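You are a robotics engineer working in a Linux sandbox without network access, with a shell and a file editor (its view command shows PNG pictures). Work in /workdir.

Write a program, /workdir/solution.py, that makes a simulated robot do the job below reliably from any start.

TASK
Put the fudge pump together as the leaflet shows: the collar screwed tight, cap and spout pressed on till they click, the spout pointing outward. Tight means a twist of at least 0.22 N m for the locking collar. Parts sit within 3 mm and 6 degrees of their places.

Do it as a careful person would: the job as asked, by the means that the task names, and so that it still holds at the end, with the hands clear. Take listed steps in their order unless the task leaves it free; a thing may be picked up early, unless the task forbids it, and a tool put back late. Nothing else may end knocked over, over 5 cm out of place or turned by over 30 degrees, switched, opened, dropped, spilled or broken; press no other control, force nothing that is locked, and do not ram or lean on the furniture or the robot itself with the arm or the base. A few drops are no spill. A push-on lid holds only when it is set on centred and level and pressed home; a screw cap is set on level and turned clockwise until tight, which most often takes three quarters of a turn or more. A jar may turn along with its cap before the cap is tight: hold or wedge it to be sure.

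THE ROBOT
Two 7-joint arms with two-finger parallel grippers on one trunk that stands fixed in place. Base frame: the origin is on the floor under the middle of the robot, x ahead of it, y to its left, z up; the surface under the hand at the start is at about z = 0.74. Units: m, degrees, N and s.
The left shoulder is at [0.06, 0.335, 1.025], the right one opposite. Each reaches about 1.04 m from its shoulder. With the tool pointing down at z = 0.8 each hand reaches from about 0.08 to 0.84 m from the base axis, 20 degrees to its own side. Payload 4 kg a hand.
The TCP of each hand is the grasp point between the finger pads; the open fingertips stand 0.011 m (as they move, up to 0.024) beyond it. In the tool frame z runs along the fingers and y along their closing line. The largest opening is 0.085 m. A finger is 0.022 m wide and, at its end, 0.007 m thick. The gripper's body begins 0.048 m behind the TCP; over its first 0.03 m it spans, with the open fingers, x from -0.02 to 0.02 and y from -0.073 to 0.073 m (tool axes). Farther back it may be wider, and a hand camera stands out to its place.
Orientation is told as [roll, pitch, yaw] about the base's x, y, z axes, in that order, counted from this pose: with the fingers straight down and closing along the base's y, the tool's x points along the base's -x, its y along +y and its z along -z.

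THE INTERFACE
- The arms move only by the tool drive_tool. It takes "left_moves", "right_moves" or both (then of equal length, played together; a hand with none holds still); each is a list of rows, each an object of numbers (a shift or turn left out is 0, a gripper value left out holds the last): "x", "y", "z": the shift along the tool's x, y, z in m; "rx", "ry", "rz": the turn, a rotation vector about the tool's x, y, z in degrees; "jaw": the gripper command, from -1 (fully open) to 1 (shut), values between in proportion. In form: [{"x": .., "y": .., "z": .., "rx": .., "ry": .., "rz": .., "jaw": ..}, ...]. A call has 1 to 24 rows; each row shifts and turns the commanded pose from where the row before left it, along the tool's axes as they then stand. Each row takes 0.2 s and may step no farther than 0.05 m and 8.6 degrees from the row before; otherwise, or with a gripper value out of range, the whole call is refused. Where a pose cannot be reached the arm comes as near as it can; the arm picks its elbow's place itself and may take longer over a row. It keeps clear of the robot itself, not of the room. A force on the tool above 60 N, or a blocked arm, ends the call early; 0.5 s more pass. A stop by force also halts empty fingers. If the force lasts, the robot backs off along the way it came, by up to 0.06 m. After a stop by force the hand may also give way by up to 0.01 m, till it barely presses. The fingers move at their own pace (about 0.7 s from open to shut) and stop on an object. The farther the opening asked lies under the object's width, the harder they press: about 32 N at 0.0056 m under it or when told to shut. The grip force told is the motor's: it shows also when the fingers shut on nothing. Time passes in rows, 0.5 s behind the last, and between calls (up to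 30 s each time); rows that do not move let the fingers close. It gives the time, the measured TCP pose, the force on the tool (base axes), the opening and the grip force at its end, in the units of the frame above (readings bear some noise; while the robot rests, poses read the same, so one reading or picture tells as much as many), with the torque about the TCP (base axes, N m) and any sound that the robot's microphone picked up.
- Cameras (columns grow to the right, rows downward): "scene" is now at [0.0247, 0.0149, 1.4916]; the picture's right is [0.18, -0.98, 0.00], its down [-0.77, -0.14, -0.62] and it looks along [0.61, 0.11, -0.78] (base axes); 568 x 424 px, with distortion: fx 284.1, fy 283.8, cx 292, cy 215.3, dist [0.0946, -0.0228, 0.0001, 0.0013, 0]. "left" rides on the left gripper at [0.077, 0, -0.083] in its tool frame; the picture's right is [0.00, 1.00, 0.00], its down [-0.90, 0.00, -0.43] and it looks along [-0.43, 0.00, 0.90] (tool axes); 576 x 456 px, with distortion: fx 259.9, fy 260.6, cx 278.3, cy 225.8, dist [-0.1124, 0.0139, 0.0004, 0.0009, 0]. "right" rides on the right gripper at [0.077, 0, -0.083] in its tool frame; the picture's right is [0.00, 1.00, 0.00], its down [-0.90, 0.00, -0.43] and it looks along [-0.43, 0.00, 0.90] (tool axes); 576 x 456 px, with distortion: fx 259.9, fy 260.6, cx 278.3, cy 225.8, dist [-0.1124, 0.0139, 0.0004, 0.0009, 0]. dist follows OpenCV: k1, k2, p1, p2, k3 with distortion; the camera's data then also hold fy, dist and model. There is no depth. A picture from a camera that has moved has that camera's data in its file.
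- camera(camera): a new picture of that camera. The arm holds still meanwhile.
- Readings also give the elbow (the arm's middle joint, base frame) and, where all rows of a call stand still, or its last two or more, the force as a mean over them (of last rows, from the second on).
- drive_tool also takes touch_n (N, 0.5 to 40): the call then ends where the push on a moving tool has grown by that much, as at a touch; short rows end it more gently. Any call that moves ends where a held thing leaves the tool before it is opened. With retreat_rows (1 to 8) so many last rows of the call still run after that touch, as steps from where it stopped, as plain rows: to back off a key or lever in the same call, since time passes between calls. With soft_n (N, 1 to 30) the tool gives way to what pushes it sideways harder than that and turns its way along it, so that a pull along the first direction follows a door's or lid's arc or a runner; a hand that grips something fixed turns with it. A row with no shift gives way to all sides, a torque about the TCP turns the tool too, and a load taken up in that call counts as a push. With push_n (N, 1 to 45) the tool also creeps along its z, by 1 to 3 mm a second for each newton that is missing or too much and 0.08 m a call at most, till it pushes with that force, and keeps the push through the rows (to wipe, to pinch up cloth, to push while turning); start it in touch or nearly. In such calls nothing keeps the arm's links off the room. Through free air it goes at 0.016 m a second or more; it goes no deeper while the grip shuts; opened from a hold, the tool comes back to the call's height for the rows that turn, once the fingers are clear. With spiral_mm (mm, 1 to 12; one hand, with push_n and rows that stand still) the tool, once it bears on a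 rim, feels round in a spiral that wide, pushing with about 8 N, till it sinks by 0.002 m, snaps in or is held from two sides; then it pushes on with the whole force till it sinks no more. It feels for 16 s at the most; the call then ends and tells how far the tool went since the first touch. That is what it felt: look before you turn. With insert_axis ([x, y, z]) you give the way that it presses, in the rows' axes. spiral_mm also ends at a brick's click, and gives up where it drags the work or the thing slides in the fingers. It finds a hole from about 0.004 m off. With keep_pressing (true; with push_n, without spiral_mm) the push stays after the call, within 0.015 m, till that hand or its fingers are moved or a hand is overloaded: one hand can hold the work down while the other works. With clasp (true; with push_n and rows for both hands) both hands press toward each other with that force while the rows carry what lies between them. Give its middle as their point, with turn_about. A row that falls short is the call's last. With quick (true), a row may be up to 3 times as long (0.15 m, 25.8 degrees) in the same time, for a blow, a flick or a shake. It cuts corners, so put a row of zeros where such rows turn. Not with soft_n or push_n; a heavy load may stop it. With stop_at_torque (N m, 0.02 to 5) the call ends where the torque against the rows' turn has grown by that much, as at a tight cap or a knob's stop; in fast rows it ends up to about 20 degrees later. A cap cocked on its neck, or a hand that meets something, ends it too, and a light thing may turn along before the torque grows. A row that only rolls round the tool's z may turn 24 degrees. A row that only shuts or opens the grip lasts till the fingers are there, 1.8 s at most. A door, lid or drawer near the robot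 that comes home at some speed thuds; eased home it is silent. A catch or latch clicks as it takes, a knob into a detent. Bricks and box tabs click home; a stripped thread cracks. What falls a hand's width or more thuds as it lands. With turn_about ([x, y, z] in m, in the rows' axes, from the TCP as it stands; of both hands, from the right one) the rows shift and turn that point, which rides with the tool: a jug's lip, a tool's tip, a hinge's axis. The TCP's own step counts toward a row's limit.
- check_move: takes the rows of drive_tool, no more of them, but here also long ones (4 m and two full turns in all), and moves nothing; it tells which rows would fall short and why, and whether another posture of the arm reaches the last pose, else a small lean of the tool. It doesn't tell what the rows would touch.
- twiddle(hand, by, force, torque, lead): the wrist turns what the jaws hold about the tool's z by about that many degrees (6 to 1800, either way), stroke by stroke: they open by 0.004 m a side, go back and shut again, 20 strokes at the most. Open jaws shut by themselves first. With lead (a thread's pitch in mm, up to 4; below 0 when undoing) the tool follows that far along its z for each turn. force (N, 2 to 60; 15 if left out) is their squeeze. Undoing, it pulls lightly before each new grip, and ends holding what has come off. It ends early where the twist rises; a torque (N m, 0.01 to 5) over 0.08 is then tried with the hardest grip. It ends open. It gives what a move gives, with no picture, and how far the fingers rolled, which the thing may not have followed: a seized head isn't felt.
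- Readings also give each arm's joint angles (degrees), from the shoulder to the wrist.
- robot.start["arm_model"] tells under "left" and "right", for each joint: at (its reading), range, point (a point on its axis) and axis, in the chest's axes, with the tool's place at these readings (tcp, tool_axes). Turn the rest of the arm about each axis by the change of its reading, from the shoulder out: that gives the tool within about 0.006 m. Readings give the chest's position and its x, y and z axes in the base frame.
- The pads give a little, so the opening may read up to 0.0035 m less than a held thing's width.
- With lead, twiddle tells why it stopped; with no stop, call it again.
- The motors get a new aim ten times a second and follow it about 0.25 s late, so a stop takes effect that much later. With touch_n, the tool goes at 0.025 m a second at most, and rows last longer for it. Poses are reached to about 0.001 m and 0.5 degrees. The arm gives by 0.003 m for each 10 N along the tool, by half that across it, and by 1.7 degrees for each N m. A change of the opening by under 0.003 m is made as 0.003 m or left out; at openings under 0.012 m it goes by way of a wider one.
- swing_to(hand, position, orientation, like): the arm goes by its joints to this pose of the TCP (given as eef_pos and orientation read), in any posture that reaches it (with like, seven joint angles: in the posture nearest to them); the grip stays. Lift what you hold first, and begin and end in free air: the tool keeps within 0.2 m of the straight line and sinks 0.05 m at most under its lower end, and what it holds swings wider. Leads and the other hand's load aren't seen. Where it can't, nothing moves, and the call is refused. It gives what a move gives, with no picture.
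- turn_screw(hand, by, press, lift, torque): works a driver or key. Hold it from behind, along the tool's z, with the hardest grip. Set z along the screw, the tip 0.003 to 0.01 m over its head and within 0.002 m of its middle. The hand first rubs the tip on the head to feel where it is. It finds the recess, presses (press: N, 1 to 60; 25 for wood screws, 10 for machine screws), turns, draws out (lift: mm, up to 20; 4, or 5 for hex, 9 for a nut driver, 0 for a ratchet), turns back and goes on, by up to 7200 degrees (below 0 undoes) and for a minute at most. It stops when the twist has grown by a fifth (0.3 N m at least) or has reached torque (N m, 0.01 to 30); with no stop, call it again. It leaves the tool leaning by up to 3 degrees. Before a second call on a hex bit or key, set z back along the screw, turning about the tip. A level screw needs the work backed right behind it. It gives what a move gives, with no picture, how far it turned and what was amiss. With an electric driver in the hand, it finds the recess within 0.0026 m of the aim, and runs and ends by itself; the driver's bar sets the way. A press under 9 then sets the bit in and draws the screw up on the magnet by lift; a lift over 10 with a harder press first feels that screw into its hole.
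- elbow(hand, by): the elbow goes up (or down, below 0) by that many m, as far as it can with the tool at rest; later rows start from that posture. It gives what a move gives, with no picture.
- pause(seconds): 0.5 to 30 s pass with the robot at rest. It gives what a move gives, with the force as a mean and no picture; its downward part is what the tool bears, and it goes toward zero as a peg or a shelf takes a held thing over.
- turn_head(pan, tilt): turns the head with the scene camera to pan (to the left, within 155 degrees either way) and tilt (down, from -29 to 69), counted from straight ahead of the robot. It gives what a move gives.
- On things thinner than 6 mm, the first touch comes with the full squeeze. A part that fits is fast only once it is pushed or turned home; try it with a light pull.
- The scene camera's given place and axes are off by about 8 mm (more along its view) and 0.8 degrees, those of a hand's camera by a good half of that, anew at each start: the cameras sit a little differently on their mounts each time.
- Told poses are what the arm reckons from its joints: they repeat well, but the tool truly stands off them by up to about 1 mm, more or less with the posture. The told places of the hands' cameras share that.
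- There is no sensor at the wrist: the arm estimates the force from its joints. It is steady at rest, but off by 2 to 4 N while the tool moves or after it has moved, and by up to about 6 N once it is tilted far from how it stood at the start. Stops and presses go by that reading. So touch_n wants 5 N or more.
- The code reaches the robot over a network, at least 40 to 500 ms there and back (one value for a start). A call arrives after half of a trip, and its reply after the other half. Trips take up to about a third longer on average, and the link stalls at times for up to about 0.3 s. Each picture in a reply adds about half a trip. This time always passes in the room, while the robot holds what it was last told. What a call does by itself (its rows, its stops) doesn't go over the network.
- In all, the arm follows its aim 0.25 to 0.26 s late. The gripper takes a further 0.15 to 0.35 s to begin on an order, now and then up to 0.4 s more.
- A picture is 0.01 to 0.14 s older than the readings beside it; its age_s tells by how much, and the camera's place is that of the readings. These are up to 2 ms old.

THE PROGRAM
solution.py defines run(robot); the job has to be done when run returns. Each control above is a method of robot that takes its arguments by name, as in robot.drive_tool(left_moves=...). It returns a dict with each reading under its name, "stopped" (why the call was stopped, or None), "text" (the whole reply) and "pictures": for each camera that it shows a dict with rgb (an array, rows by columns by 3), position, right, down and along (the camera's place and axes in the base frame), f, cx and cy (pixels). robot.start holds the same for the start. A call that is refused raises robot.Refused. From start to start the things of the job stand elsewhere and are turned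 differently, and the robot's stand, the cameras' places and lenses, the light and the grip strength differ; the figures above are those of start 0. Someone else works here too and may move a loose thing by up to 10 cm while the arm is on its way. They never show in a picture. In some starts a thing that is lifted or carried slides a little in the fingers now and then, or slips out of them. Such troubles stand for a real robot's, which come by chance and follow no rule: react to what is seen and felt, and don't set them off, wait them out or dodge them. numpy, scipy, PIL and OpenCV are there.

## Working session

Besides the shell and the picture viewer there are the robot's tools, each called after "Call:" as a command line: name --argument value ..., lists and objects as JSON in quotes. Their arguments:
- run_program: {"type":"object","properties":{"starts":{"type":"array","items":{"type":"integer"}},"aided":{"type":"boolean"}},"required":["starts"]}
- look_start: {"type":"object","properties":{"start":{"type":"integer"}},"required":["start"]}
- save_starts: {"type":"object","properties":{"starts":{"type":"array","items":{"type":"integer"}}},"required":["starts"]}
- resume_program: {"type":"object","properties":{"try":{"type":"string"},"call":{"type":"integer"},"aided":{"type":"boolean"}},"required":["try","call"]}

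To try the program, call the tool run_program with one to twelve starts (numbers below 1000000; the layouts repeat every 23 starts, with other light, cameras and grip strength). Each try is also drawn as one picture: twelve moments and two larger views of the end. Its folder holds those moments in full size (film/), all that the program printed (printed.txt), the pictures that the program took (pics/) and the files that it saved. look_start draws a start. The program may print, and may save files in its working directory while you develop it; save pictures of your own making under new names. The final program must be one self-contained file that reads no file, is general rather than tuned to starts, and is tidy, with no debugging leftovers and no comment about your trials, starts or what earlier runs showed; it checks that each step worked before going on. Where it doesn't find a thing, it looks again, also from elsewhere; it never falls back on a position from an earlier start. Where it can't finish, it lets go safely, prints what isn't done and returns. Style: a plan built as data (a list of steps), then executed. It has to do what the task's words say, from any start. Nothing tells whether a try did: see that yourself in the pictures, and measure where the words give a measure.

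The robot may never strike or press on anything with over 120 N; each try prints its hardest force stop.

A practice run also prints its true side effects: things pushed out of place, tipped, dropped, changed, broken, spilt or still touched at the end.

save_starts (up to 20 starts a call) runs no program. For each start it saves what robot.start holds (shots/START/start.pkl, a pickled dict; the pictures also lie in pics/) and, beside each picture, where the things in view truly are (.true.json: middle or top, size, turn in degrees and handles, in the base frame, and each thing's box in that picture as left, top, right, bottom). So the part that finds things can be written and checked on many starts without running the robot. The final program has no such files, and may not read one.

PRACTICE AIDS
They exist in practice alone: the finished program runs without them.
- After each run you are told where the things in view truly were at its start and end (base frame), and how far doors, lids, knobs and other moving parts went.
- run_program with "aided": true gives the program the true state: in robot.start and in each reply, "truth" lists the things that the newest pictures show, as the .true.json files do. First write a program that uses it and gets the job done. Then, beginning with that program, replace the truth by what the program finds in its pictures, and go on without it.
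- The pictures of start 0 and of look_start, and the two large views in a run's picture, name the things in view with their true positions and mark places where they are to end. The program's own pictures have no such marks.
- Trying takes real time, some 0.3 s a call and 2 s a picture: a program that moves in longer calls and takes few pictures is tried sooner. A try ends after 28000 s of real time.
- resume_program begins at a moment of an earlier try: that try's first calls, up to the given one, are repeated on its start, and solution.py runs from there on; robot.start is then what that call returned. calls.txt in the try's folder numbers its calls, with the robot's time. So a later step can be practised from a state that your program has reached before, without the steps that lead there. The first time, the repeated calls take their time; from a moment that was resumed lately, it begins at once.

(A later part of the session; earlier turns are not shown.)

```bash
cd /workdir; cat src/20_vision.py src/25_search.py
```

```text
# ---------------------------------------------------------------- seeing

MOUNT = frame(np.array([[0, 1, 0], [-0.9032, 0, -0.4293], [-0.4293, 0, 0.9032]]).T, (0.077, 0, -0.083))
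FINGER_EDGES = MM * np.array([
    [7.55, -42.6, 11, -4.62, -42.6, 11], [-11, -42.6, 5.07, -11, -42.6, -25.08],
    [11.58, -42.64, 10.46, 0.35, -42.47, 10.9], [17.32, -33.28, -62.64, 17.35, -38.42, -56.61],
    [12.36, -71.61, -53.29, 12.14, -73.03, -44.11], [10.51, -7.97, -48.69, 10.71, -2.62, -50.2],
    [7.08, -55.78, -22.16, 6.87, -55.89, -10.24], [7.54, -67.7, -34.19, 7.46, -62.29, -32.24],
    [-11.23, -61.23, -42.13, -11.84, -60.15, -53.25]]).reshape(-1, 2, 3)


def blurred(image, sigma):
    return cv2.GaussianBlur(image, (0, 0), sigma)


def gradients(image):
    return [cv2.Sobel(image, -1, *order, scale=1 / 8) for order in ((1, 0), (0, 1))]


def grown(mask, by):
    return cv2.dilate(mask.astype(np.uint8), cv2.getStructuringElement(cv2.MORPH_ELLIPSE, (2 * by + 1,) * 2)) > 0


def sampled(image, pixels):
    """Bilinear samples of an image at complex pixel places (a two-dimensional array)."""
    return cv2.remap(image, pixels.real.astype("f"), pixels.imag.astype("f"), cv2.INTER_LINEAR)


class Lens:
    """Projection from a camera's frame to pixels, as complex numbers: column + row * j."""

    def __init__(self, picture):
        self.focus = (picture["f"], picture.get("fy", picture["f"]))
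        self.centre = complex(picture["cx"], picture["cy"])
        self.distortion = [float(k) for k in picture.get("dist", [0] * 5)]

    def pixels(self, points):
        k1, k2, p1, p2, k3 = self.distortion
        depth = np.maximum(points[..., 2], 0.005)
        x, y = np.clip(points[..., 0] / depth, -3, 3), np.clip(points[..., 1] / depth, -3, 3)
        r2 = x * x + y * y
        scale = 1 + r2 * (k1 + r2 * (k2 + r2 * k3)) + 2 * (p1 * y + p2 * x)
        return self.focus[0] * (x * scale + p2 * r2) + 1j * self.focus[1] * (y * scale + p1 * r2) + self.centre

    def edges(self, points, tangents):
        """Pixels of edge samples, and the edges' unit normals there."""
        pixels = self.pixels(points)
        along = self.pixels(points + 1e-4 * tangents) - pixels
        return pixels, -1j * along / (np.abs(along) + 1e-12)

    def slopes(self, points, normals, pivot):
        """How far edge samples move along their normals as the thing shifts and turns about pivot."""
        pixels = self.pixels(points)
        slope = np.stack([((self.pixels(points + 1e-5 * axis) - pixels) / (normals + 1e-12)).real / 1e-5
                          for axis in (X, Y, Z)], 1)
        return slope, np.cross(points - pivot, slope)


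def calibrated_mount(pictures):
    """The camera's pose in the tool frame, from the outline of the open fingers in its pictures."""
    lens = Lens(pictures[0])
    grey = np.median([picture["rgb"].mean(2) for picture in pictures], 0).astype("f")
    ends = np.r_[FINGER_EDGES, FINGER_EDGES[:, ::-1] * (1, -1, 1)]
    points = np.linspace(ends[:, 0], ends[:, 1], 10, axis=1).reshape(-1, 3)
    tangents = np.repeat(unit(ends[:, 1] - ends[:, 0]), 10, 0)
    offsets = np.array(list(product(range(-12, 13), range(-12, 13), range(-15, 16, 3)))) * MM
    pixels, normals = lens.edges(carry(inverse(MOUNT), points[1::3]) + offsets[:, None], tangents[1::3] @ MOUNT[:3, :3])
    soft = blurred(np.log(grey + 10), 2)
    contrast = np.tanh(sampled(soft, pixels + 4 * normals) - sampled(soft, pixels - 4 * normals)).mean(1)
    seen, grey = shift(offsets[np.argmax(contrast)]) @ inverse(MOUNT), blurred(grey, 0.7)
    drift = np.zeros(6)
    for reach in (8, 6, 4, 3, 2.5, 2.5):
        local = carry(seen, points)
        pixels, normals = lens.edges(local, tangents @ seen[:3, :3].T)
        steps = np.arange(-reach, reach + 0.1, 0.25)
        rise = np.subtract(*[sampled(grey, pixels[:, None] + normals[:, None] * (steps + d)) for d in (0.75, -0.75)])
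        peak, top = rise.argmax(1), rise.max(1)
        mass = np.maximum(rise - 0.6 * top[:, None], 0) * (np.abs(steps - steps[peak, None]) < 1.6)
        good = (top > 12) & (np.abs(steps[peak]) < reach) & (pixels.real > 3) & (pixels.imag < len(grey) - 4)
        step = robust_step(np.hstack(lens.slopes(local, normals, np.zeros(3))), mass @ steps / (mass.sum(1) + 1e-9),
                           good / 0.4 ** 2, reach / 8, np.repeat([0.006, 0.006], 3), drift)
        seen, drift = frame(turn(step[3:], np.degrees(1)), step[:3]) @ seen, drift + step
    return inverse(seen)


def robust_step(slopes, misses, weights, scale, sigmas, drift):
    """The pose change that best closes the misses, with outliers played down and a prior on the total drift."""
    step, prior = np.zeros(6), np.diag(1 / np.square(sigmas))
    for slack in (4, 2, 1, 1, 1):
        weighted = slopes.T * (weights / (1 + ((misses - slopes @ step) / (scale * slack)) ** 2))
        step = np.linalg.solve(weighted @ slopes + prior, weighted @ misses - prior @ drift)
    return step


class View:
    """One picture of a hand camera, with its place and its edge maps. Maps are kept as 16-bit fixed-point numbers."""
    COLOURS = ("teal", "yellow", "plain", "dark")
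    LEVEL, ONE = 64, 8192

    def __init__(self, picture, tool, mount, opening):
        self.lens, self.tool, self.pose = Lens(picture), tool, tool @ mount
        image = blurred(picture["rgb"].astype("f"), 0.7)
        dx, dy = gradients(image)
        xx, yy, xy = (blurred((a * b).mean(2), 0.7) for a, b in ((dx, dx), (dy, dy), (dx, dy)))
        self.faint = max(3.0, 2.5 * float(np.sqrt(np.median(xx + yy))))
        self.image = np.int16(self.LEVEL * image)
        self.grain = np.int16(self.ONE * np.dstack([xx - yy, 2 * xy]) / (xx + yy + self.faint ** 2)[..., None])
        red, green, blue = np.moveaxis(image, 2, 0)
        teal = (red < 0.7 * green) & (blue > 0.7 * green)
        yellow = (blue < 0.5 * green) & (red > 0.9 * green) & (red > 70)
        masks = [teal, yellow, ~teal & ~yellow, ~grown(image.max(2) > 95, 2)]
        self.flags = np.packbits(np.dstack(masks + list(map(grown, masks, (2, 2, 2, 5)))), 2, "little")[..., 0]
        self.hand = self.covered([carry(tool, piece) for piece in hand_pieces(opening)], 4)
        self.hand[[0, 1, -2, -1]] = self.hand[:, [0, 1, -2, -1]] = True
        self.free, self.maps = ~self.hand, {}

    def coloured(self, colour, nearly=False):
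        """The free pixels that have a colour, or that lie next to it."""
        return self.free & (self.flags & 1 << self.COLOURS.index(colour) + 4 * nearly > 0)

    def covered(self, hulls, margin):
        mask = np.zeros_like(self.flags)
        for hull in hulls:
            local = carry(inverse(self.pose), hull)
            pixels = self.lens.pixels(local[3 * local[:, 2] > np.abs(local[:, :2]).max(1)])
            if len(pixels) > 2:
                cv2.fillConvexPoly(mask, cv2.convexHull(np.int32(np.round(np.c_[pixels.real, pixels.imag]))), 1)
        return grown(mask, margin)

    def exclude(self, things):
        """From now on, pay no heed to what these things cover."""
        hulls = [carry(thing.pose, hull) for thing in things for hull in thing.shape.hulls]
        self.free, self.maps = ~self.hand & ~self.covered(hulls, 2), {}
        return self

    def at(self, image, pixels):
        rows, columns = image.shape[:2]
        return image[np.clip(pixels.imag + 0.5, 0, rows - 1).astype(int),
                     np.clip(pixels.real + 0.5, 0, columns - 1).astype(int)]

    def shows(self, points):
        """The share of the points that the picture has a free view of."""
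        local = carry(inverse(self.pose), points)
        return float(np.mean(self.at(self.free, self.lens.pixels(local)) & (local[:, 2] > 0.05)))

    def sparkle(self):
        """How strongly edges of all directions meet at each pixel, as they do on small shiny things."""
        green = self.image[..., 1] / np.float32(self.LEVEL)
        dx, dy = (slope / (green + 20) * self.coloured("plain") for slope in gradients(green))
        xx, yy, xy = (blurred(a * b, 3) for a, b in ((dx, dx), (dy, dy), (dx, dy)))
        least = np.maximum(xx + yy - np.hypot(xx - yy, 2 * xy), 0)
        return least / (least + 0.04 ** 2)

    def evidence(self, colour, blur):
        """Per pixel: edge direction (two channels), presence of such a thing, and whether the pixel counts."""
        if colour not in self.maps:
            hint = np.int16(self.ONE * (self.sparkle() if colour == "plain" else self.coloured(colour)))
            self.maps = {colour: np.dstack([self.grain * self.coloured(colour, True)[..., None], hint])}
        if blur not in self.maps:
            soft = np.dstack([blurred(self.maps[colour], blur), np.full(self.free.shape, self.ONE, np.int16)])
            self.maps = {colour: self.maps[colour], blur: soft * self.free[..., None]}
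        return self.maps[blur]

    def probe(self, shape, pose, reach):
        """Slopes, misses and weights of a shape's edges against the nearest edges in the picture."""
        relative = inverse(self.pose) @ pose
        points, tangents = shape.outline(inverse(relative)[:3, 3])
        points = carry(relative, points)
        pixels, normals = self.lens.edges(points, tangents @ relative[:3, :3].T)
        free = self.at(self.free, pixels)
        if not free.any():
            return np.zeros((0, 3)), np.zeros((0, 3)), np.zeros(0), np.zeros(0)
        points, pixels, normals = points[free], pixels[free], normals[free]
        steps = np.arange(-reach - 1.5, reach + 1.6, 0.5)
        left, mid, right = (sampled(self.image, pixels[:, None] + normals[:, None] * (steps + aside)) / self.LEVEL
                            for aside in (-1j, 0, 1j))
        profile, steps = (left + 2 * mid + right) / 4, steps[3:-3]
        across, along = (np.sqrt((change ** 2).mean(2)) / 2
                         for change in (profile[:, 4:] - profile[:, :-4], (right - left)[:, 3:-3]))
        before, here, after = across[:, :-2], across[:, 1:-1], across[:, 2:]
        usable = self.at(self.coloured(shape.colour, True), pixels[:, None] + normals[:, None] * steps)
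        peaks = (here > before) & (here >= after) & (here > 1.5 * along) & usable
        best = np.argmax(peaks * np.sqrt(here) * np.exp(-(steps / reach) ** 2), 1)
        before, here, after, found = (a[np.arange(len(best)), best] for a in (before, here, after, peaks))
        misses = steps[best] + 0.25 * np.clip((after - before) / (2 * here - before - after + 1e-6), -1, 1)
        slopes = self.lens.slopes(points, normals, np.zeros(3))[0] @ self.pose[:3, :3].T
        return slopes, carry(self.pose, points), misses, found * here ** 2 / (here ** 2 + self.faint ** 2)


def likeness(shape, poses, views, blur, count=128):
    """How well a shape's outline matches the pictures, for many poses at once: 0 by chance, 1 at best."""
    total, seen = np.zeros(len(poses)), np.zeros(len(poses))
    middles = carry(poses, shape.edges[:, :3].mean(0, keepdims=True))[:, 0]
    for view in views:
        evidence = view.evidence(shape.colour, blur)
        centre = view.lens.pixels(carry(inverse(view.pose), middles))
        inside = np.flatnonzero((np.abs(centre.real - view.lens.centre.real) < 380)
                                & (np.abs(centre.imag - view.lens.centre.imag) < 320))
        for chunk in np.array_split(inside, len(inside) // 2000 + 1) if len(inside) else ():
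            relative = (inverse(view.pose) @ poses[chunk]).astype("f")
            samples = shape.sketch(-(relative[:, None, :3, 3] @ relative[:, :3, :3])[:, 0], count)
            points = carry(relative, samples[..., :3])
            tangents = samples[..., 3:] @ np.swapaxes(relative[:, :3, :3], 1, 2)
            u, v = (tangents[..., k] * points[..., 2] - points[..., k] * tangents[..., 2] for k in (0, 1))
            found = sampled(evidence, view.lens.pixels(points)) / np.float32(view.ONE)
            match = (found[..., 0] * (v * v - u * u) - found[..., 1] * 2 * u * v) / (u * u + v * v + 1e-12)
            total[chunk] += (match + shape.sparkle * found[..., 2]).mean(1)
            seen[chunk] += found[..., 3].mean(1)
    return total / (seen + 0.25 * len(views) ** 0.5)


def refined(shape, pose, views, sigmas, pivot, axes=np.eye(3)):
    """The pose that lays a shape's edges on those in the pictures; sigmas (mm, degrees) say how far it may go."""
    sigmas, drift = np.r_[np.multiply(sigmas[:3], MM), np.radians(sigmas[3:])], np.zeros(6)
    axes = np.kron(np.eye(2), axes)
    for reach in (4, 3, 2, 2, 1.5):
        slopes, points, misses, weights = map(np.concatenate, zip(*[view.probe(shape, pose, reach) for view in views]))
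        slopes = np.c_[slopes, np.cross(points - carry(pose, pivot[None]), slopes)] @ axes
        step = robust_step(slopes, misses, weights / 2, reach / 3, sigmas, drift)
        pose, drift = nudged(pose, axes @ step, pivot), drift + step
    return pose


# ---------------------------------------------------------------- finding things

@dataclass(eq=False)
class Handle:
    """A round stretch by which a part can be held; in mm and degrees."""
    width: float
    span: tuple              # its lower and upper end
    lows: tuple              # heights to try for the pads' lowest corner
    lean: float = None       # the lean of the hand that suits the pump best; none: only for moving the part aside
    rests: tuple = (0,)      # tilts of the stretch at which the part can be set down, the best first
    bearings: tuple = ()     # the sides from which to take it, the best first; none: from any side
    foot: tuple = (0, 0, 0)  # where its heights count from, in the part's frame
    pitch: float = 0         # how far it is turned from the part's z toward its x

    @property
    def pose(self):
        return frame(turn(Y, self.pitch), np.multiply(self.foot, MM))

    @property
    def middle(self):
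        return carry(self.pose, np.mean(self.span) * MM * Z[None])[0]

    def fits(self, opening):
        return abs(opening - self.width * MM) < 4 * MM

    def squared(self, held):
        """The part's pose in the tool frame once the pads have centred this stretch between them."""
        axis, middle = (held @ self.pose)[:3, 2], carry(held, self.middle[None])[0]
        rotation = aligned(axis, unit(axis * (1, 0, 1))) @ held[:3, :3]
        return frame(rotation, middle * (1, 0, 1) - rotation @ self.middle)


@dataclass
class Goal:
    """Poses that will do for a part, their costs, and from how far above it comes down."""
    poses: np.ndarray
    costs: np.ndarray
    rise: float


@dataclass(frozen=True)
class Seat:
    """Where a part goes, in the frame of the pump's body; in mm and degrees."""
    x: float
    home: float              # height of its foot in the finished pump
    mouths: tuple            # heights at which it has to be threaded in or on
    let_go: float = None     # height at which the hand leaves it, if not at home
    drops: bool = False      # it falls from there, into the body
    click: float = 0         # force that presses it home as it is set on, in N
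    feel: bool = True        # it may be rubbed round on a rim to find its way
    yaws: tuple = tuple(range(0, 360, 15))
    yaw_cost: float = 0

    @property
    def end(self):
        return self.home if self.let_go is None else self.let_go

    def local(self, height, yaw=0):
        return shift(np.array([self.x, 0, height]) * MM) @ spin(yaw)


@dataclass(eq=False)
class Thing:
    """A thing on the table: how to search for it, how to hold it, and where it was last seen."""
    name: str
    shape: Shape
    anchor: tuple            # its most telling point, in mm
    tilts: tuple = ()        # how it may lie besides upright, as turns about its x
    rolls: int = 1           # headings to try about its own z
    grid: float = 3.0        # search step in mm
    facing: float = 180      # how far its x may point from straight ahead
    sure: float = 0.22       # the likeness from which it counts as seen
    handles: tuple = ()
    seat: Seat = None
    round: bool = True       # turning it about its z changes nothing that matters
    flips: bool = False      # either end may be up
    pose: np.ndarray = None
    vain: tuple = ()         # places where it seemed to be, but was not to be had

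    @property
    def pivot(self):
        return np.multiply(self.anchor, MM)

    @property
    def place(self):
        return carry(self.pose, self.pivot[None])[0]

    def forget(self):
        self.vain, self.pose = (*self.vain, self.place), None

    def rests(self):
        """Poses in which it may rest with its anchor over the origin."""
        rolled = turn(Z, np.arange(self.rolls) * 360 / self.rolls)
        rotations = list(rolled)
        for angle in self.tilts:
            if 0 < angle < 20:
                rotations += [turn(turn(Z, way) @ X, angle) @ roll for way in range(0, 360, 60) for roll in rolled]
            else:
                ways = max(self.rolls, int(np.ptp(self.shape.skin[:, 2]) / MM / 3) + 4)
                rotations += list(turn(Z, np.arange(ways) * 360 / ways) @ turn(X, angle))
        rotations = np.array([rotation for rotation in rotations if abs(heading(rotation[:, 0])) <= self.facing])
        places = -rotations @ self.pivot
        places[:, 2] = -(rotations @ self.shape.skin.T)[:, 2].min(1)
        return frame(rotations, places)


def presence(thing, points, views):
    """How much the pictures hint at such a thing around points, in the fainter views that show them."""
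    levels = np.full((len(views), len(points)), np.nan)
    for level, view in zip(levels, views):
        pixels = view.lens.pixels(carry(inverse(view.pose), points))
        found = view.at(view.evidence(thing.shape.colour, thing.grid ** 2 / 2), pixels)
        level[:] = np.where(found[:, 3] > 0, found[:, 2] / view.ONE, np.nan)
    levels, counts = np.sort(levels, 0), np.isfinite(levels).sum(0)
    return np.where(counts >= min(2, len(views)), levels[np.maximum(counts - 1, 0) // 3, np.arange(len(points))], 0)


def distinct(poses, scores, pivot, count, apart):
    """The best poses, no two of them alike."""
    order = np.argsort(-scores)[:4000]
    marks = carry(poses[order], np.array([pivot, pivot + 0.02 * Z])).reshape(len(order), -1)
    chosen, left = [], np.ones(len(order), bool)
    while left.any() and len(chosen) < count:
        chosen.append(np.argmax(left))
        left &= np.linalg.norm(marks - marks[chosen[-1]], axis=1) > apart
    return poses[order[chosen]]


def climbed(shape, poses, views, sigmas, blurs, pivot, axes=np.eye(3)):
    """Each pose moved uphill in likeness by ever finer random steps, and its likeness there."""
    random, sigmas = np.random.default_rng(0), np.r_[np.multiply(sigmas[:3], MM), np.radians(sigmas[3:])]
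    for scale, blur in zip(np.geomspace(1, 0.15, len(blurs)), blurs):
        steps = random.normal(size=(40, 6)) * sigmas * scale @ np.kron(np.eye(2), axes.T)
        steps = np.r_[steps, -steps]
        scores = likeness(shape, nudged(poses[:, None], steps, pivot).reshape(-1, 4, 4), views, blur, 64)
        poses = nudged(poses, steps[np.argsort(-scores.reshape(len(poses), -1), 1)[:, :8]].mean(1), pivot)
    return poses, likeness(shape, poses, views, blurs[-1])


def searched(thing, views, area, floor):
    """Likely poses of a thing resting in the area (low and high corner), and their likeness."""
    places = np.stack(np.meshgrid(*[np.arange(a, b, thing.grid * MM) for a, b in zip(*area)]), -1).reshape(-1, 2)
    places, rests = np.c_[places, floor(places)], thing.rests()
    heights = carry(rests, thing.pivot[None])[:, 0, 2].round(2)
    shape, pivot, blur = thing.shape, thing.pivot, 0.7 * thing.grid

    def best_of(poses):
        return distinct(poses, likeness(shape, poses, views, blur, 32), pivot, 12, 3 * thing.grid * MM)

    poses = []
    for height in np.unique(heights):
        hints, these = presence(thing, places + height * Z, views), rests[heights == height]
        seeds = np.argsort(-hints)[:min(6000, 120000 // len(these), (hints > 0.01).sum())]
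        if len(seeds):
            poses.append(best_of((shift(places[seeds])[:, None] @ these).reshape(-1, 4, 4)))
    if not poses:
        return np.zeros((0, 4, 4)), np.zeros(0)
    poses = best_of(np.concatenate(poses))
    swing = min(2 * np.degrees(thing.grid * MM / np.linalg.norm(shape.skin - pivot, axis=1).max()), 12)
    step, tipping, blurs = 0.8 * thing.grid, swing * bool(thing.tilts), np.repeat([blur, blur, 1.4, 1.0], 3)
    flat, flat_scores = climbed(shape, poses, views, (step, step, 0, 0, 0, swing), blurs, pivot)
    free, free_scores = climbed(shape, poses, views, (step, step, step, tipping, tipping, swing), blurs, pivot)
    lowest = carry(free, shape.skin)[..., 2].min(1)
    afloat = np.maximum(TABLE - 2 * MM - lowest, 0) + np.maximum(lowest - floor(free[:, :2, 3]) - 1.5 * BOARD, 0)
    square = np.where(tilt(flat).round() % 90 == 0, 1.1, 1)
    return np.r_[flat, free], np.r_[flat_scores * square, free_scores - 20 * afloat]


def unspun(old, new, pivot):
    """The pose nearest to the old one that has the new one's axis and place."""
    rotation = aligned(old[:3, 2], new[:3, 2]) @ old[:3, :3]
    return frame(rotation, carry(new, pivot[None])[0] - rotation @ pivot)


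class Scene:
    """What stands where."""
    AREA = np.array([(0.33, -0.55), (0.92, 0.62)])

    def __init__(self, things):
        self.named = {thing.name: thing for thing in things}
        self.pump = self.named["body"]
        self.things = list(things)

    def known(self, skip=()):
        return [thing for thing in self.things if thing.pose is not None and thing not in skip]

    def floor(self, places, skip=()):
        """Height of the table, of a board, or of the pump's foot or cover at places."""
        heights = np.full(len(places), TABLE)
        for thing, level in product(self.known(skip), (TABLE + BOARD, TABLE + 103 * MM)):
            if thing.shape.colour == "teal" or thing is self.pump:
                under = carry(inverse(thing.pose), np.c_[places, np.full(len(places), level - 1.5 * MM)])
                inside = thing.shape.distance(under) < 0
                heights[inside] = np.maximum(heights[inside], level)
        return heights

    def clearance(self, spheres, skip=()):
        """The least gap between each set of spheres and the table, the trunk or a thing; exact up to 30 mm."""
        centres, radii = spheres.reshape(-1, 4)[:, :3], spheres.reshape(-1, 4)[:, 3]
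        gaps = np.minimum(centres[:, 2] - TABLE, np.hypot(centres[:, 0], centres[:, 1]) - 0.16) - radii
        for thing in self.known(skip):
            skin, near = carry(thing.pose, thing.shape.skin), np.arange(len(gaps))
            for k in (2, 1, 0):
                beyond = np.abs(centres[near, k] - (skin[:, k].min() + skin[:, k].max()) / 2) - np.ptp(skin[:, k]) / 2
                near = near[beyond < radii[near] + 0.03]
            distances = thing.shape.distance(carry(inverse(thing.pose), centres[near]))
            gaps[near] = np.minimum(gaps[near], distances - radii[near])
        return gaps.reshape(spheres.shape[:-1]).min(-1)

    def room(self, tools, spheres, skip=()):
        """The clearance of spheres that ride with the tool, at each of its poses."""
        chunks = np.array_split(tools.reshape(-1, 4, 4), tools.size // 6400 + 1)
        gaps = [self.clearance(placed(chunk, spheres), skip) for chunk in chunks]
        return np.concatenate(gaps).reshape(tools.shape[:-2])

    def only(self, thing, views):
        """The views, with all other things but the boards masked."""
        others = [other for other in self.known([thing]) if other.shape.colour != "teal"]
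        return [view.exclude(others) for view in views]

    def overlap(self, thing, pose):
        """How deep a thing would cut into another at that pose."""
        skin = carry(pose, thing.shape.skin)
        return max([-other.shape.distance(carry(inverse(other.pose), skin)).min() for other in self.known([thing])
                    if other.shape.colour != "teal"] + [0])

    def find(self, thing, views, within=None):
        """Searches the table, or so far around the thing's last place; tells whether it was found."""
        area = self.AREA if within is None else thing.place[:2] + np.outer((-1, 1), (within, within))
        poses, scores = searched(thing, self.only(thing, views), area, lambda places: self.floor(places, [thing]))
        scores = scores - [60 * max(self.overlap(thing, pose) - 1.5 * MM, 0) for pose in poses]
        poses, scores = poses[scores >= thing.sure], scores[scores >= thing.sure]
        if len(poses):
            for place in thing.vain:
                scores -= 0.15 * (np.linalg.norm(carry(poses, thing.pivot[None])[:, 0] - place, axis=1) < 0.015)
            thing.pose = poses[scores.argmax()]
            self.refit(thing, views)
        return bool(len(poses))

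    def refit(self, thing, views):
        """Corrects a thing's pose by a few millimetres at most."""
        flat = tilt(thing.pose) < 0.3
        sigmas = (2, 2, 0.3, 0.01, 0.01, 2) if flat else (2, 2, 1.5, 3, 3, 3)
        thing.pose = refined(thing.shape, thing.pose, self.only(thing, views), sigmas, thing.pivot)

    def gone(self, thing, views):
        """Whether the views show the thing's place, and not the thing."""
        views = [view for view in self.only(thing, views) if view.shows(carry(thing.pose, thing.shape.skin)) > 0.7]
        return bool(views) and likeness(thing.shape, thing.pose[None], views, 2.5)[0] < 0.4 * thing.sure

    def update(self, views, skip=()):
        """Follows whatever has been moved; tells whether anything was."""
        places = {thing: thing.place for thing in self.known(skip) if self.gone(thing, views)}
        for thing in places:
            self.find(thing, views, 0.13)
        return any(np.linalg.norm(thing.place - place) > 6 * MM for thing, place in places.items())
```

```bash
cd /workdir; cat src/30_arm.py src/40_planning.py
```

```text
# ---------------------------------------------------------------- the arms

SLACK = 12 * MM       # how much wider than a handle the fingers open
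STANDOFF = 45 * MM    # how far the hand stands back before and after a grasp


class Setback(Exception):
    """Something did not go as it should; the step may be tried again."""


def backed(tool, by):
    return tool @ shift(-by * Z)


def raised(pose, by):
    return shift(by * Z) @ pose


def row(by, twist):
    return dict(zip(("x", "y", "z", "rx", "ry", "rz"), map(float, (*by, *twist))))


class Arm:
    """One arm: its readings, its kinematics and its plain motions."""
    DOWN = np.diag([-1.0, 1, -1])
    SWIVELS = (0, 35, -35)
    MARGINS = np.array([10, 6, 10, 5, 10, 3, 10])

    def __init__(self, robot, side):
        self.robot, self.side, self.reply = robot, side, robot.start
        model = robot.start["arm_model"][side]
        chest = frame(np.array(robot.start["chest axes"]).T, robot.start["chest position"])
        self.at = np.array(model["at"])
        self.low, self.high = np.array(model["range"]).T + np.outer((1, -1), self.MARGINS)
        self.low[5] = 5
        self.points, self.axes = carry(chest, np.array(model["point"])), unit(model["axis"] @ chest[:3, :3].T)
        self.tool = chest @ frame(np.array(model["tool_axes"]).T, model["tcp"])
        self.shoulder = self.points[1]
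        self.mount, self.parked, self.sounds = MOUNT, False, ""
        self.load = self.handle = self.held = None

    def read(self, name):
        return np.array(self.reply[f"{self.side}_{name}"], float)

    @property
    def pose(self):
        axes = Rotation.from_euler("xyz", self.read("orientation"), degrees=True).as_matrix() @ self.DOWN
        return frame(axes, self.read("eef_pos"))

    @property
    def joints(self):
        return self.read("joint angles")

    @property
    def opening(self):
        return float(self.read("gripper_width"))

    def forward(self, joints):
        """Tool poses, joint places and joint axes for rows of joint angles."""
        rotation, offset = np.tile(np.eye(3), (len(joints), 1, 1)), np.zeros((len(joints), 3))
        points, axes = [], []
        for point, axis, angle in zip(self.points, self.axes, (joints - self.at).T):
            points.append(rotation @ point + offset)
            axes.append(rotation @ axis)
            rotation = rotation @ turn(axis, angle)
            offset = points[-1] - rotation @ point
        return frame(rotation, offset) @ self.tool, np.stack(points, 1), np.stack(axes, 1)

    def solve(self, tools, swivel):
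        """Elbow-up joint angles for tool poses at a given roll of the upper arm, and how awkward they are."""
        joints = np.tile([0.0, 45, swivel, 65, 0, 65, 0], (len(tools), 1))
        joints[:, 0] = heading(tools[:, :3, 3] - 0.31 * tools[:, :3, 2] - self.shoulder) * self.axes[0, 2]
        busy, reached = np.arange(len(tools)), np.zeros(len(tools), bool)
        for _ in range(25):
            now, points, axes = self.forward(joints[busy])
            twist = Rotation.from_matrix(tools[busy, :3, :3] @ np.swapaxes(now[:, :3, :3], 1, 2)).as_rotvec()
            error = np.c_[tools[busy, :3, 3] - now[:, :3, 3], 0.25 * twist]
            slopes = np.concatenate([np.cross(axes, now[:, None, :3, 3] - points), 0.25 * axes], 2)
            slopes[:, 2] = 0
            step = np.linalg.solve(slopes @ np.swapaxes(slopes, 1, 2) + 2e-4 * np.eye(7), slopes @ error[..., None])
            step = np.degrees(step[..., 0] / np.maximum(np.abs(step).max(1), 1))
            joints[busy] = wrapped(joints[busy] + step)
            joints[:, 1::2] = np.clip(joints[:, 1::2], self.low[1::2], self.high[1::2])
            reached[busy] = np.linalg.norm(error, axis=1) < 0.3 * MM
            busy = busy[~reached[busy]]
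            if not len(busy):
                break
        room = np.minimum(joints - self.low, self.high - joints)
        cost = (np.maximum(1 - room / 22, 0) ** 2).sum(1) * 2 + abs(swivel) / 100
        return joints, np.where(reached & (room >= 0).all(1), cost, np.inf)

    def forearm(self, joints):
        """Spheres (centre and radius) that cover the forearm."""
        points = self.forward(joints)[1]
        centres = np.linspace(points[:, 3], points[:, 5], 5, axis=1)
        return np.concatenate([centres, np.full(centres.shape[:2] + (1,), 0.06)], 2)

    def bulk(self):
        """Spheres that cover the hand and what it holds, in the tool frame."""
        spheres = hand_spheres(self.opening)
        if self.load:
            skin = carry(self.held, self.load.shape.skin)
            spheres = np.r_[spheres, np.c_[skin, np.full(len(skin), 2 * MM)]]
        return spheres

    def call(self, control, **arguments):
        """Runs a control; gives the reason why it stopped early, if it did."""
        try:
            self.reply = getattr(self.robot, control)(**arguments)
        except self.robot.Refused as refusal:
            raise Setback(f"{control} was refused: {refusal}")
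        self.sounds += str(self.reply.get("heard") or "")
        return self.reply["stopped"]

    def rest(self):
        self.call("pause", seconds=0.5)

    def drive(self, rows, **options):
        self.parked = False
        for first in range(0, len(rows), 24):
            stop = self.call("drive_tool", **{f"{self.side}_moves": rows[first:first + 24]}, **options)
            if stop:
                return stop

    def glide(self, goal, step=0.02, **options):
        """A straight move to a tool pose, then a rest."""
        change = inverse(self.pose) @ goal
        twist = Rotation.from_matrix(change[:3, :3]).as_rotvec(degrees=True)
        count = int(max(np.linalg.norm(change[:3, 3]) / step, np.linalg.norm(twist) / 6)) + 1
        shifts = change[:3, 3] / count @ turn(twist, np.arange(count) / count)
        stop = self.drive([row(by, twist / count) for by in shifts], **options)
        self.rest()
        return stop

    def miss(self, goal):
        return float(np.linalg.norm(self.pose[:3, 3] - goal[:3, 3]))

    def reach(self, goal, within=0.6 * MM, **options):
        """A straight move through free air, corrected by the readings."""
        for _ in range(4):
            if self.glide(goal, **options):
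                raise Setback("the hand was stopped on its way")
            if self.miss(goal) < within:
                return
        if self.miss(goal) > within + 3 * MM:
            raise Setback("the arm fell short")

    def swing(self, joints, goal=None):
        """A move by the joints, in legs short enough to stay near the straight line."""
        self.parked = False
        legs = int(np.abs(joints - self.joints)[:6].max() / 45) + 1
        way = np.linspace(self.joints, joints, legs + 1)[1:]
        tools = self.forward(way)[0]
        tools[-1] = tools[-1] if goal is None else goal
        for like, tool in zip(way, tools):
            angles = Rotation.from_matrix(tool[:3, :3] @ self.DOWN).as_euler("xyz", degrees=True)
            if self.call("swing_to", hand=self.side, position=tool[:3, 3].tolist(), orientation=angles.tolist(),
                         like=like.tolist()):
                raise Setback("the arm was stopped on its way")

    def jaw(self, opening):
        self.drive([{"jaw": float(np.clip(1 - 2 * opening / OPEN, -1, 1))}])
        self.rest()

    def open_wide(self):
        if self.opening < OPEN - 2 * MM:
            self.jaw(OPEN)

    def check_load(self):
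        if not self.handle.fits(self.opening):
            raise Setback(f"the {self.load.name} has slipped out of the fingers")

    def above(self, tool):
        return self.pose[2, 3] - tool[2, 3]

    def heard_click(self):
        return "snap" in self.sounds or "click" in self.sounds

    def picture(self):
        self.rest()
        return self.robot.camera(camera=self.side)["pictures"][self.side]

    def look(self):
        return View(self.picture(), self.pose, self.mount, self.opening)

    def upthrust(self):
        return self.read("contact_force")[2]

    def orbit(self, centre, angle, step=5.0, **options):
        """Turns the tool about the vertical through a point, then rests."""
        count = int(abs(angle) / step) + 1
        change = inverse(self.pose) @ shift(centre) @ spin(angle / count) @ shift(-centre) @ self.pose
        twist = Rotation.from_matrix(change[:3, :3]).as_rotvec(degrees=True)
        stop = self.drive([row(change[:3, 3], twist)] * count, **options)
        self.rest()
        return stop

    def feel(self):
        """Feels round for a hole under what the hand holds, and lets it sink."""
        self.drive([{}, {}], push_n=8, spiral_mm=3, insert_axis=(-self.pose[2, :3]).tolist())
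        self.rest()

    def press(self, force):
        """Goes straight down till the hand bears so much more."""
        self.glide(raised(self.pose, -force * 1.1 * MM), 1.5 * MM, touch_n=force)

    def ease(self, idle):
        """Rises till the hand bears no more than it did in free air."""
        for _ in range(6):
            excess = self.upthrust() - idle
            if excess < 3:
                break
            self.glide(raised(self.pose, min(excess / 2.5, 8) * MM))

    def release(self, idle):
        """Lets the load go where it rests, and draws the hand back."""
        self.ease(idle)
        self.load.pose = self.pose @ self.held
        self.jaw(self.handle.width * MM + SLACK)
        self.load = None
        self.glide(backed(self.pose, STANDOFF), 0.01)
# ---------------------------------------------------------------- choosing poses and ways

HOVER = 14 * MM       # how high over a mouth a part arrives
CRUISE = 0.88         # nothing that stands loose on the table is this high
LEANS = (0, 12, 24, 35, 45, 60, 75, 82, 90, *range(105, 346, 15))


@dataclass
class Choice:
    """One way to do something with an arm."""
    cost: float = np.inf
    arm: Arm = None
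    swivel: float = 0
    tool: np.ndarray = None
    index: int = 0


def cheapest(choices):
    return min(choices, key=lambda choice: choice.cost, default=Choice())


def holds(handle):
    """Tool poses that hold a handle from bearing 0, with their costs."""
    tip, axis = fingertip(handle.width * MM), np.outer(np.linspace(*handle.span, 16), Z) * MM
    lean, low, back = np.array(list(product(LEANS, handle.lows, (0, 4, 7, -3))), float).T
    height = low + 11 * (np.abs(np.cos(np.radians(lean))) + np.abs(np.sin(np.radians(lean))))
    tools = backed(frame(leaning(0, lean), np.c_[-back, 0 * back, height] * MM), tip - 11 * MM)
    x, _, z = np.moveaxis(carry(inverse(tools), axis), 2, 0)
    purchase = np.clip(np.min([11 * MM - np.abs(x), tip - z, z - tip + 37 * MM], 0), 0, 5 * MM).sum(1)
    purchase /= purchase.max()
    unhandy = 4 if handle.lean is None else np.abs(wrapped(lean - handle.lean)) / 12
    costs = np.minimum(unhandy, 4) + np.abs(back) / 5 + 3 * (1 - purchase)
    return tools[purchase > 0.3], costs[purchase > 0.3]


def stood_back(tools):
    """Poses from which the camera sees what lies under the held part."""
    return shift(-0.045 * (tools[..., :3, 0] + tools[..., :3, 2]) * (1, 1, 0)) @ tools


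class Planner:
    def __init__(self, scene, arms):
        self.scene, self.arms = scene, arms
        self.random, self.whim = np.random.default_rng(0), 0.0

    def whims(self, count):
        """Random costs, so that a step that is tried again is tried differently."""
        return self.whim * self.random.random(count)

    def crowding(self, tools, opening, skip=()):
        """The cost of coming to tool poses with the fingers so far open: infinite if the hand would touch."""
        hand = hand_spheres(opening)
        costs = np.where(self.scene.room(tools, hand, skip) >= 0, 0, np.inf)
        free = tools[costs == 0]
        way = np.array([backed(free, 0.008), backed(free, 0.02), backed(free, STANDOFF)])
        astray = shift(3 * MM * np.array([X, -X, Y, -Y]))[:, None] @ free
        gaps = self.scene.room(np.r_[way, astray], hand, skip)
        costs[costs == 0] = np.where(gaps[:3].min(0) >= 0, np.maximum(-gaps[3:].min(0), 0) / MM * 1.5, np.inf)
        return costs + self.whims(len(tools))

    def options(self, arms, stations, costs, skip=()):
        """For each arm and each tool pose of the first station, the best way through all stations."""
        usable, choices = np.flatnonzero(np.isfinite(costs)), []
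        for arm in arms if len(usable) else ():
            totals = []
            for swivel in arm.SWIVELS:
                joints, awkward = map(np.array, zip(*[arm.solve(station[usable], swivel) for station in stations]))
                smooth = np.abs(np.diff(joints, axis=0)).max(axis=(0, 2), initial=0) < 90
                gaps = np.min([self.scene.clearance(arm.forearm(way), skip) for way in joints], 0)
                total = costs[usable] + awkward.max(0) + 40 * np.maximum(0.07 - gaps, 0)
                totals.append(np.where(smooth & (gaps > 0.022), total, np.inf))
            choices += [Choice(total.min(), arm, arm.SWIVELS[total.argmin()], stations[0][k], k)
                        for k, total in zip(usable, np.transpose(totals)) if np.isfinite(total.min())]
        return choices

    def seat_goal(self, part, *_):
        seat = part.seat
        poses = self.scene.pump.pose @ seat.local(seat.end, seat.yaws)
        return Goal(poses, seat.yaw_cost * np.abs(seat.yaws), (seat.mouths[0] - seat.end) * MM + HOVER)

    def table_goal(self, part, handle, held):
        """Ways to rest a held part on free places of the table."""
        axis = (held @ handle.pose)[:3, 2]
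        lean = np.degrees(np.arctan2(axis[0], -axis[2]))
        leans = [(wrapped(lean + side * rest), 2 * rank) for rank, rest in enumerate(handle.rests) for side in (1, -1)]
        lean, unsteady = min(leans, key=lambda option: option[1] + 10 * (not -50 < option[0] < 60))
        poses = frame(leaning(np.arange(0, 360, 30), lean)) @ held
        skins = carry(poses, part.shape.skin)
        middles = (skins.min(1) + skins.max(1)) / 2
        middles[:, 2] = skins[..., 2].min(1)
        radius = np.linalg.norm((skins[0] - middles[0])[:, :2], axis=1).max()
        places = np.array(list(product(np.arange(0.39 + radius, 0.7, 0.02), np.arange(-0.4, 0.5, 0.02), [TABLE])))
        spokes = turn(Z, np.arange(0, 360, 15)) @ X
        costs = 5 * np.linalg.norm(places[:, :2] - (0.5, self.scene.pump.pose[1, 3]), axis=1)
        for reach, height, cost in ((radius / 3, 0.012, 50), (radius, 0.012, 50), (radius + 0.02, 0.012, 2),
                                    (radius + 0.05, 0.06, 2), (radius + 0.07, 0.11, 2)):
            ring = places[:, None] + reach * spokes + height * Z
            costs += cost * (self.scene.clearance(np.dstack([ring, np.full(ring.shape[:2], 0.011)]), [part]) < 0)
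        best = np.argsort(costs + self.whims(len(costs)))[:3]
        poses = shift(places[best, None] - middles) @ poses
        return Goal(poses.reshape(-1, 4, 4), np.repeat(costs[best], len(middles)) + unsteady, 0.04)

    def placing(self, arm, part, handle, held, goal):
        """The best of a goal's poses for a part that sits so in the hand."""
        tools = goal.poses @ inverse(held)
        costs = goal.costs + self.crowding(tools, handle.width * MM + SLACK, [part])
        over = raised(tools, goal.rise)
        return cheapest(self.options([arm], [backed(tools, STANDOFF), tools, over, stood_back(over)], costs, [part]))

    def grasps(self, part, handles):
        """Ways to take a part, the best first: choice, handle, the part's pose, and a mark that like grasps share."""
        poses, grasps = [part.pose], []
        if part.flips and tilt(part.pose) > 45:
            poses.append(part.pose @ frame(turn(X, 180), part.shape.skin[:, 2].max() * Z))
        for pose, handle in product(poses, handles):
            forms, costs = holds(handle)
            stretch = pose @ handle.pose
            bearings = np.array(handle.bearings or heading(stretch[2, :3]) + np.arange(0, 360, 15))
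            tools = (stretch @ spin(bearings) @ forms[:, None]).reshape(-1, 4, 4)
            costs = np.add.outer(costs, 0.4 * bool(handle.bearings) * np.arange(len(bearings))).ravel()
            steep = np.flatnonzero(tools[:, 2, 2] < -0.55)
            tools, kinds = tools[steep], steep // len(bearings) if part.round else steep
            costs = costs[steep] + self.crowding(tools, handle.width * MM + SLACK) + 2 * np.abs(tools[:, 2, 1])
            grasps += [(choice, handle, pose, (choice.arm, handle, kinds[choice.index]))
                       for choice in self.options(self.arms, [tools, backed(tools, STANDOFF)], costs)]
        return sorted(grasps, key=lambda grasp: grasp[0].cost)

    def picking(self, part, aside=False):
        """The best grasp from which a part can be brought to its seat, or else aside to a free place."""
        handles = [handle for handle in part.handles if aside or handle.lean is not None]
        best, least, tried = None, np.inf, set()
        for choice, handle, pose, kind in self.grasps(part, handles):
            if choice.cost >= least or len(tried) > (20 if best else 150):
                break
            if kind not in tried:
                tried.add(kind)
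                held = inverse(choice.tool) @ pose
                goal = (self.table_goal if aside else self.seat_goal)(part, handle, held)
                total = choice.cost + self.placing(choice.arm, part, handle, held, goal).cost
                if total < least:
                    best, least = (choice, handle, pose), total
        return best

    def viewpoints(self, point, skip, count, straight=False):
        """Places well apart, or straight above a point, from which one hand's camera sees it."""
        arm = min(self.arms, key=lambda arm: np.linalg.norm(arm.shoulder - point) + 0.04 * arm.parked)
        bearing = heading(point - arm.shoulder)
        offsets = ((0,), (0,)) if straight else ((-0.13, -0.06, 0, 0.04), (-0.07, 0, 0.07))
        lean, ahead, aside, height = np.array(list(product((15, 35, 55), *offsets, (0.995, 1.03, 1.07, 1.11)))).T
        eyes = np.c_[ahead, aside, height] @ turn(Z, bearing).T + point * (1, 1, 0)
        tools = frame(leaning(bearing, lean), eyes) @ shift(-MOUNT[:3, 3])
        sight = carry(inverse(tools @ MOUNT), point[None])[:, 0]
        rays = np.linspace(point + 0.02 * unit(eyes - point), eyes, 30, axis=1)
        blocked = self.scene.clearance(np.dstack([rays, np.full(rays.shape[:2], 0.008)]), skip) < 0
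        costs = 15 * (height - 0.995) + (lean - 15) / 30 + 3 * blocked + self.whims(len(tools))
        costs[(sight[:, 1] / sight[:, 2] < -0.3) | (sight[:, 1] / sight[:, 2] > 0.4)] += 4
        costs[self.scene.room(tools, hand_spheres(OPEN)) < 0.02] = np.inf
        choices, chosen = self.options([arm], [tools], costs), []
        while choices and len(chosen) < count:
            chosen.append(min(choices, key=lambda choice: choice.cost + sum(
                40 * max(0.13 - np.linalg.norm(eyes[choice.index] - eyes[other.index]), 0) for other in chosen)))
        return chosen

    def gaps(self, arm, way):
        """Clearance and lowest point of the arm and its load at rows of joint angles."""
        hand = placed(arm.forward(way)[0], arm.bulk())
        return (self.scene.clearance(np.concatenate([hand, arm.forearm(way)], 1), [arm.load]),
                (hand[..., 2] - hand[..., 3]).min(1))

    def route(self, arm, goal, swivel):
        """Joint angles to pass on the way to a tool pose: up, across, and down."""
        joints, cost = arm.solve(goal[None], swivel)
        if not np.isfinite(cost[0]):
            raise Setback("that place is out of reach")
        ends, tools = np.array([arm.joints, joints[0]]), np.array([arm.pose, goal])
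        end_gaps, lowest = self.gaps(arm, ends)
        inward = unit((arm.shoulder - tools[:, :3, 3]) * (1, 1, 0))
        best, most = None, 0
        levels, pulls = CRUISE + np.arange(0, 0.17, 0.03), (0, 0.06, 0.12, 0.2)
        for level, *pull in sorted(product(levels, pulls, pulls), key=sum):
            moves = np.outer(np.maximum(level - lowest, 0), Z) + np.c_[pull] * inward
            vias = np.array([arm.solve(via[None], end[2])[0][0] for via, end in zip(shift(moves) @ tools, ends)])
            vias = np.clip(ends + wrapped(vias - ends), arm.low, arm.high)
            across = np.linspace(*vias, int(np.abs(vias[1] - vias[0]).max() / 4) + 3)
            gaps, heights = self.gaps(arm, np.r_[np.linspace(ends, vias, 10).reshape(-1, 7), across])
            safe = min((gaps[:20].reshape(-1, 2) - np.minimum(end_gaps - 2 * MM, 5 * MM)).min() * 8 + 5 * MM,
                       gaps[20:].min(), heights[20:].min() - CRUISE + 0.03)
            if safe > most:
                best, most = [*vias, ends[1]], safe
            if safe >= 0.018:
                break
        if best is None:
            raise Setback("there is no free way")
        return best
```

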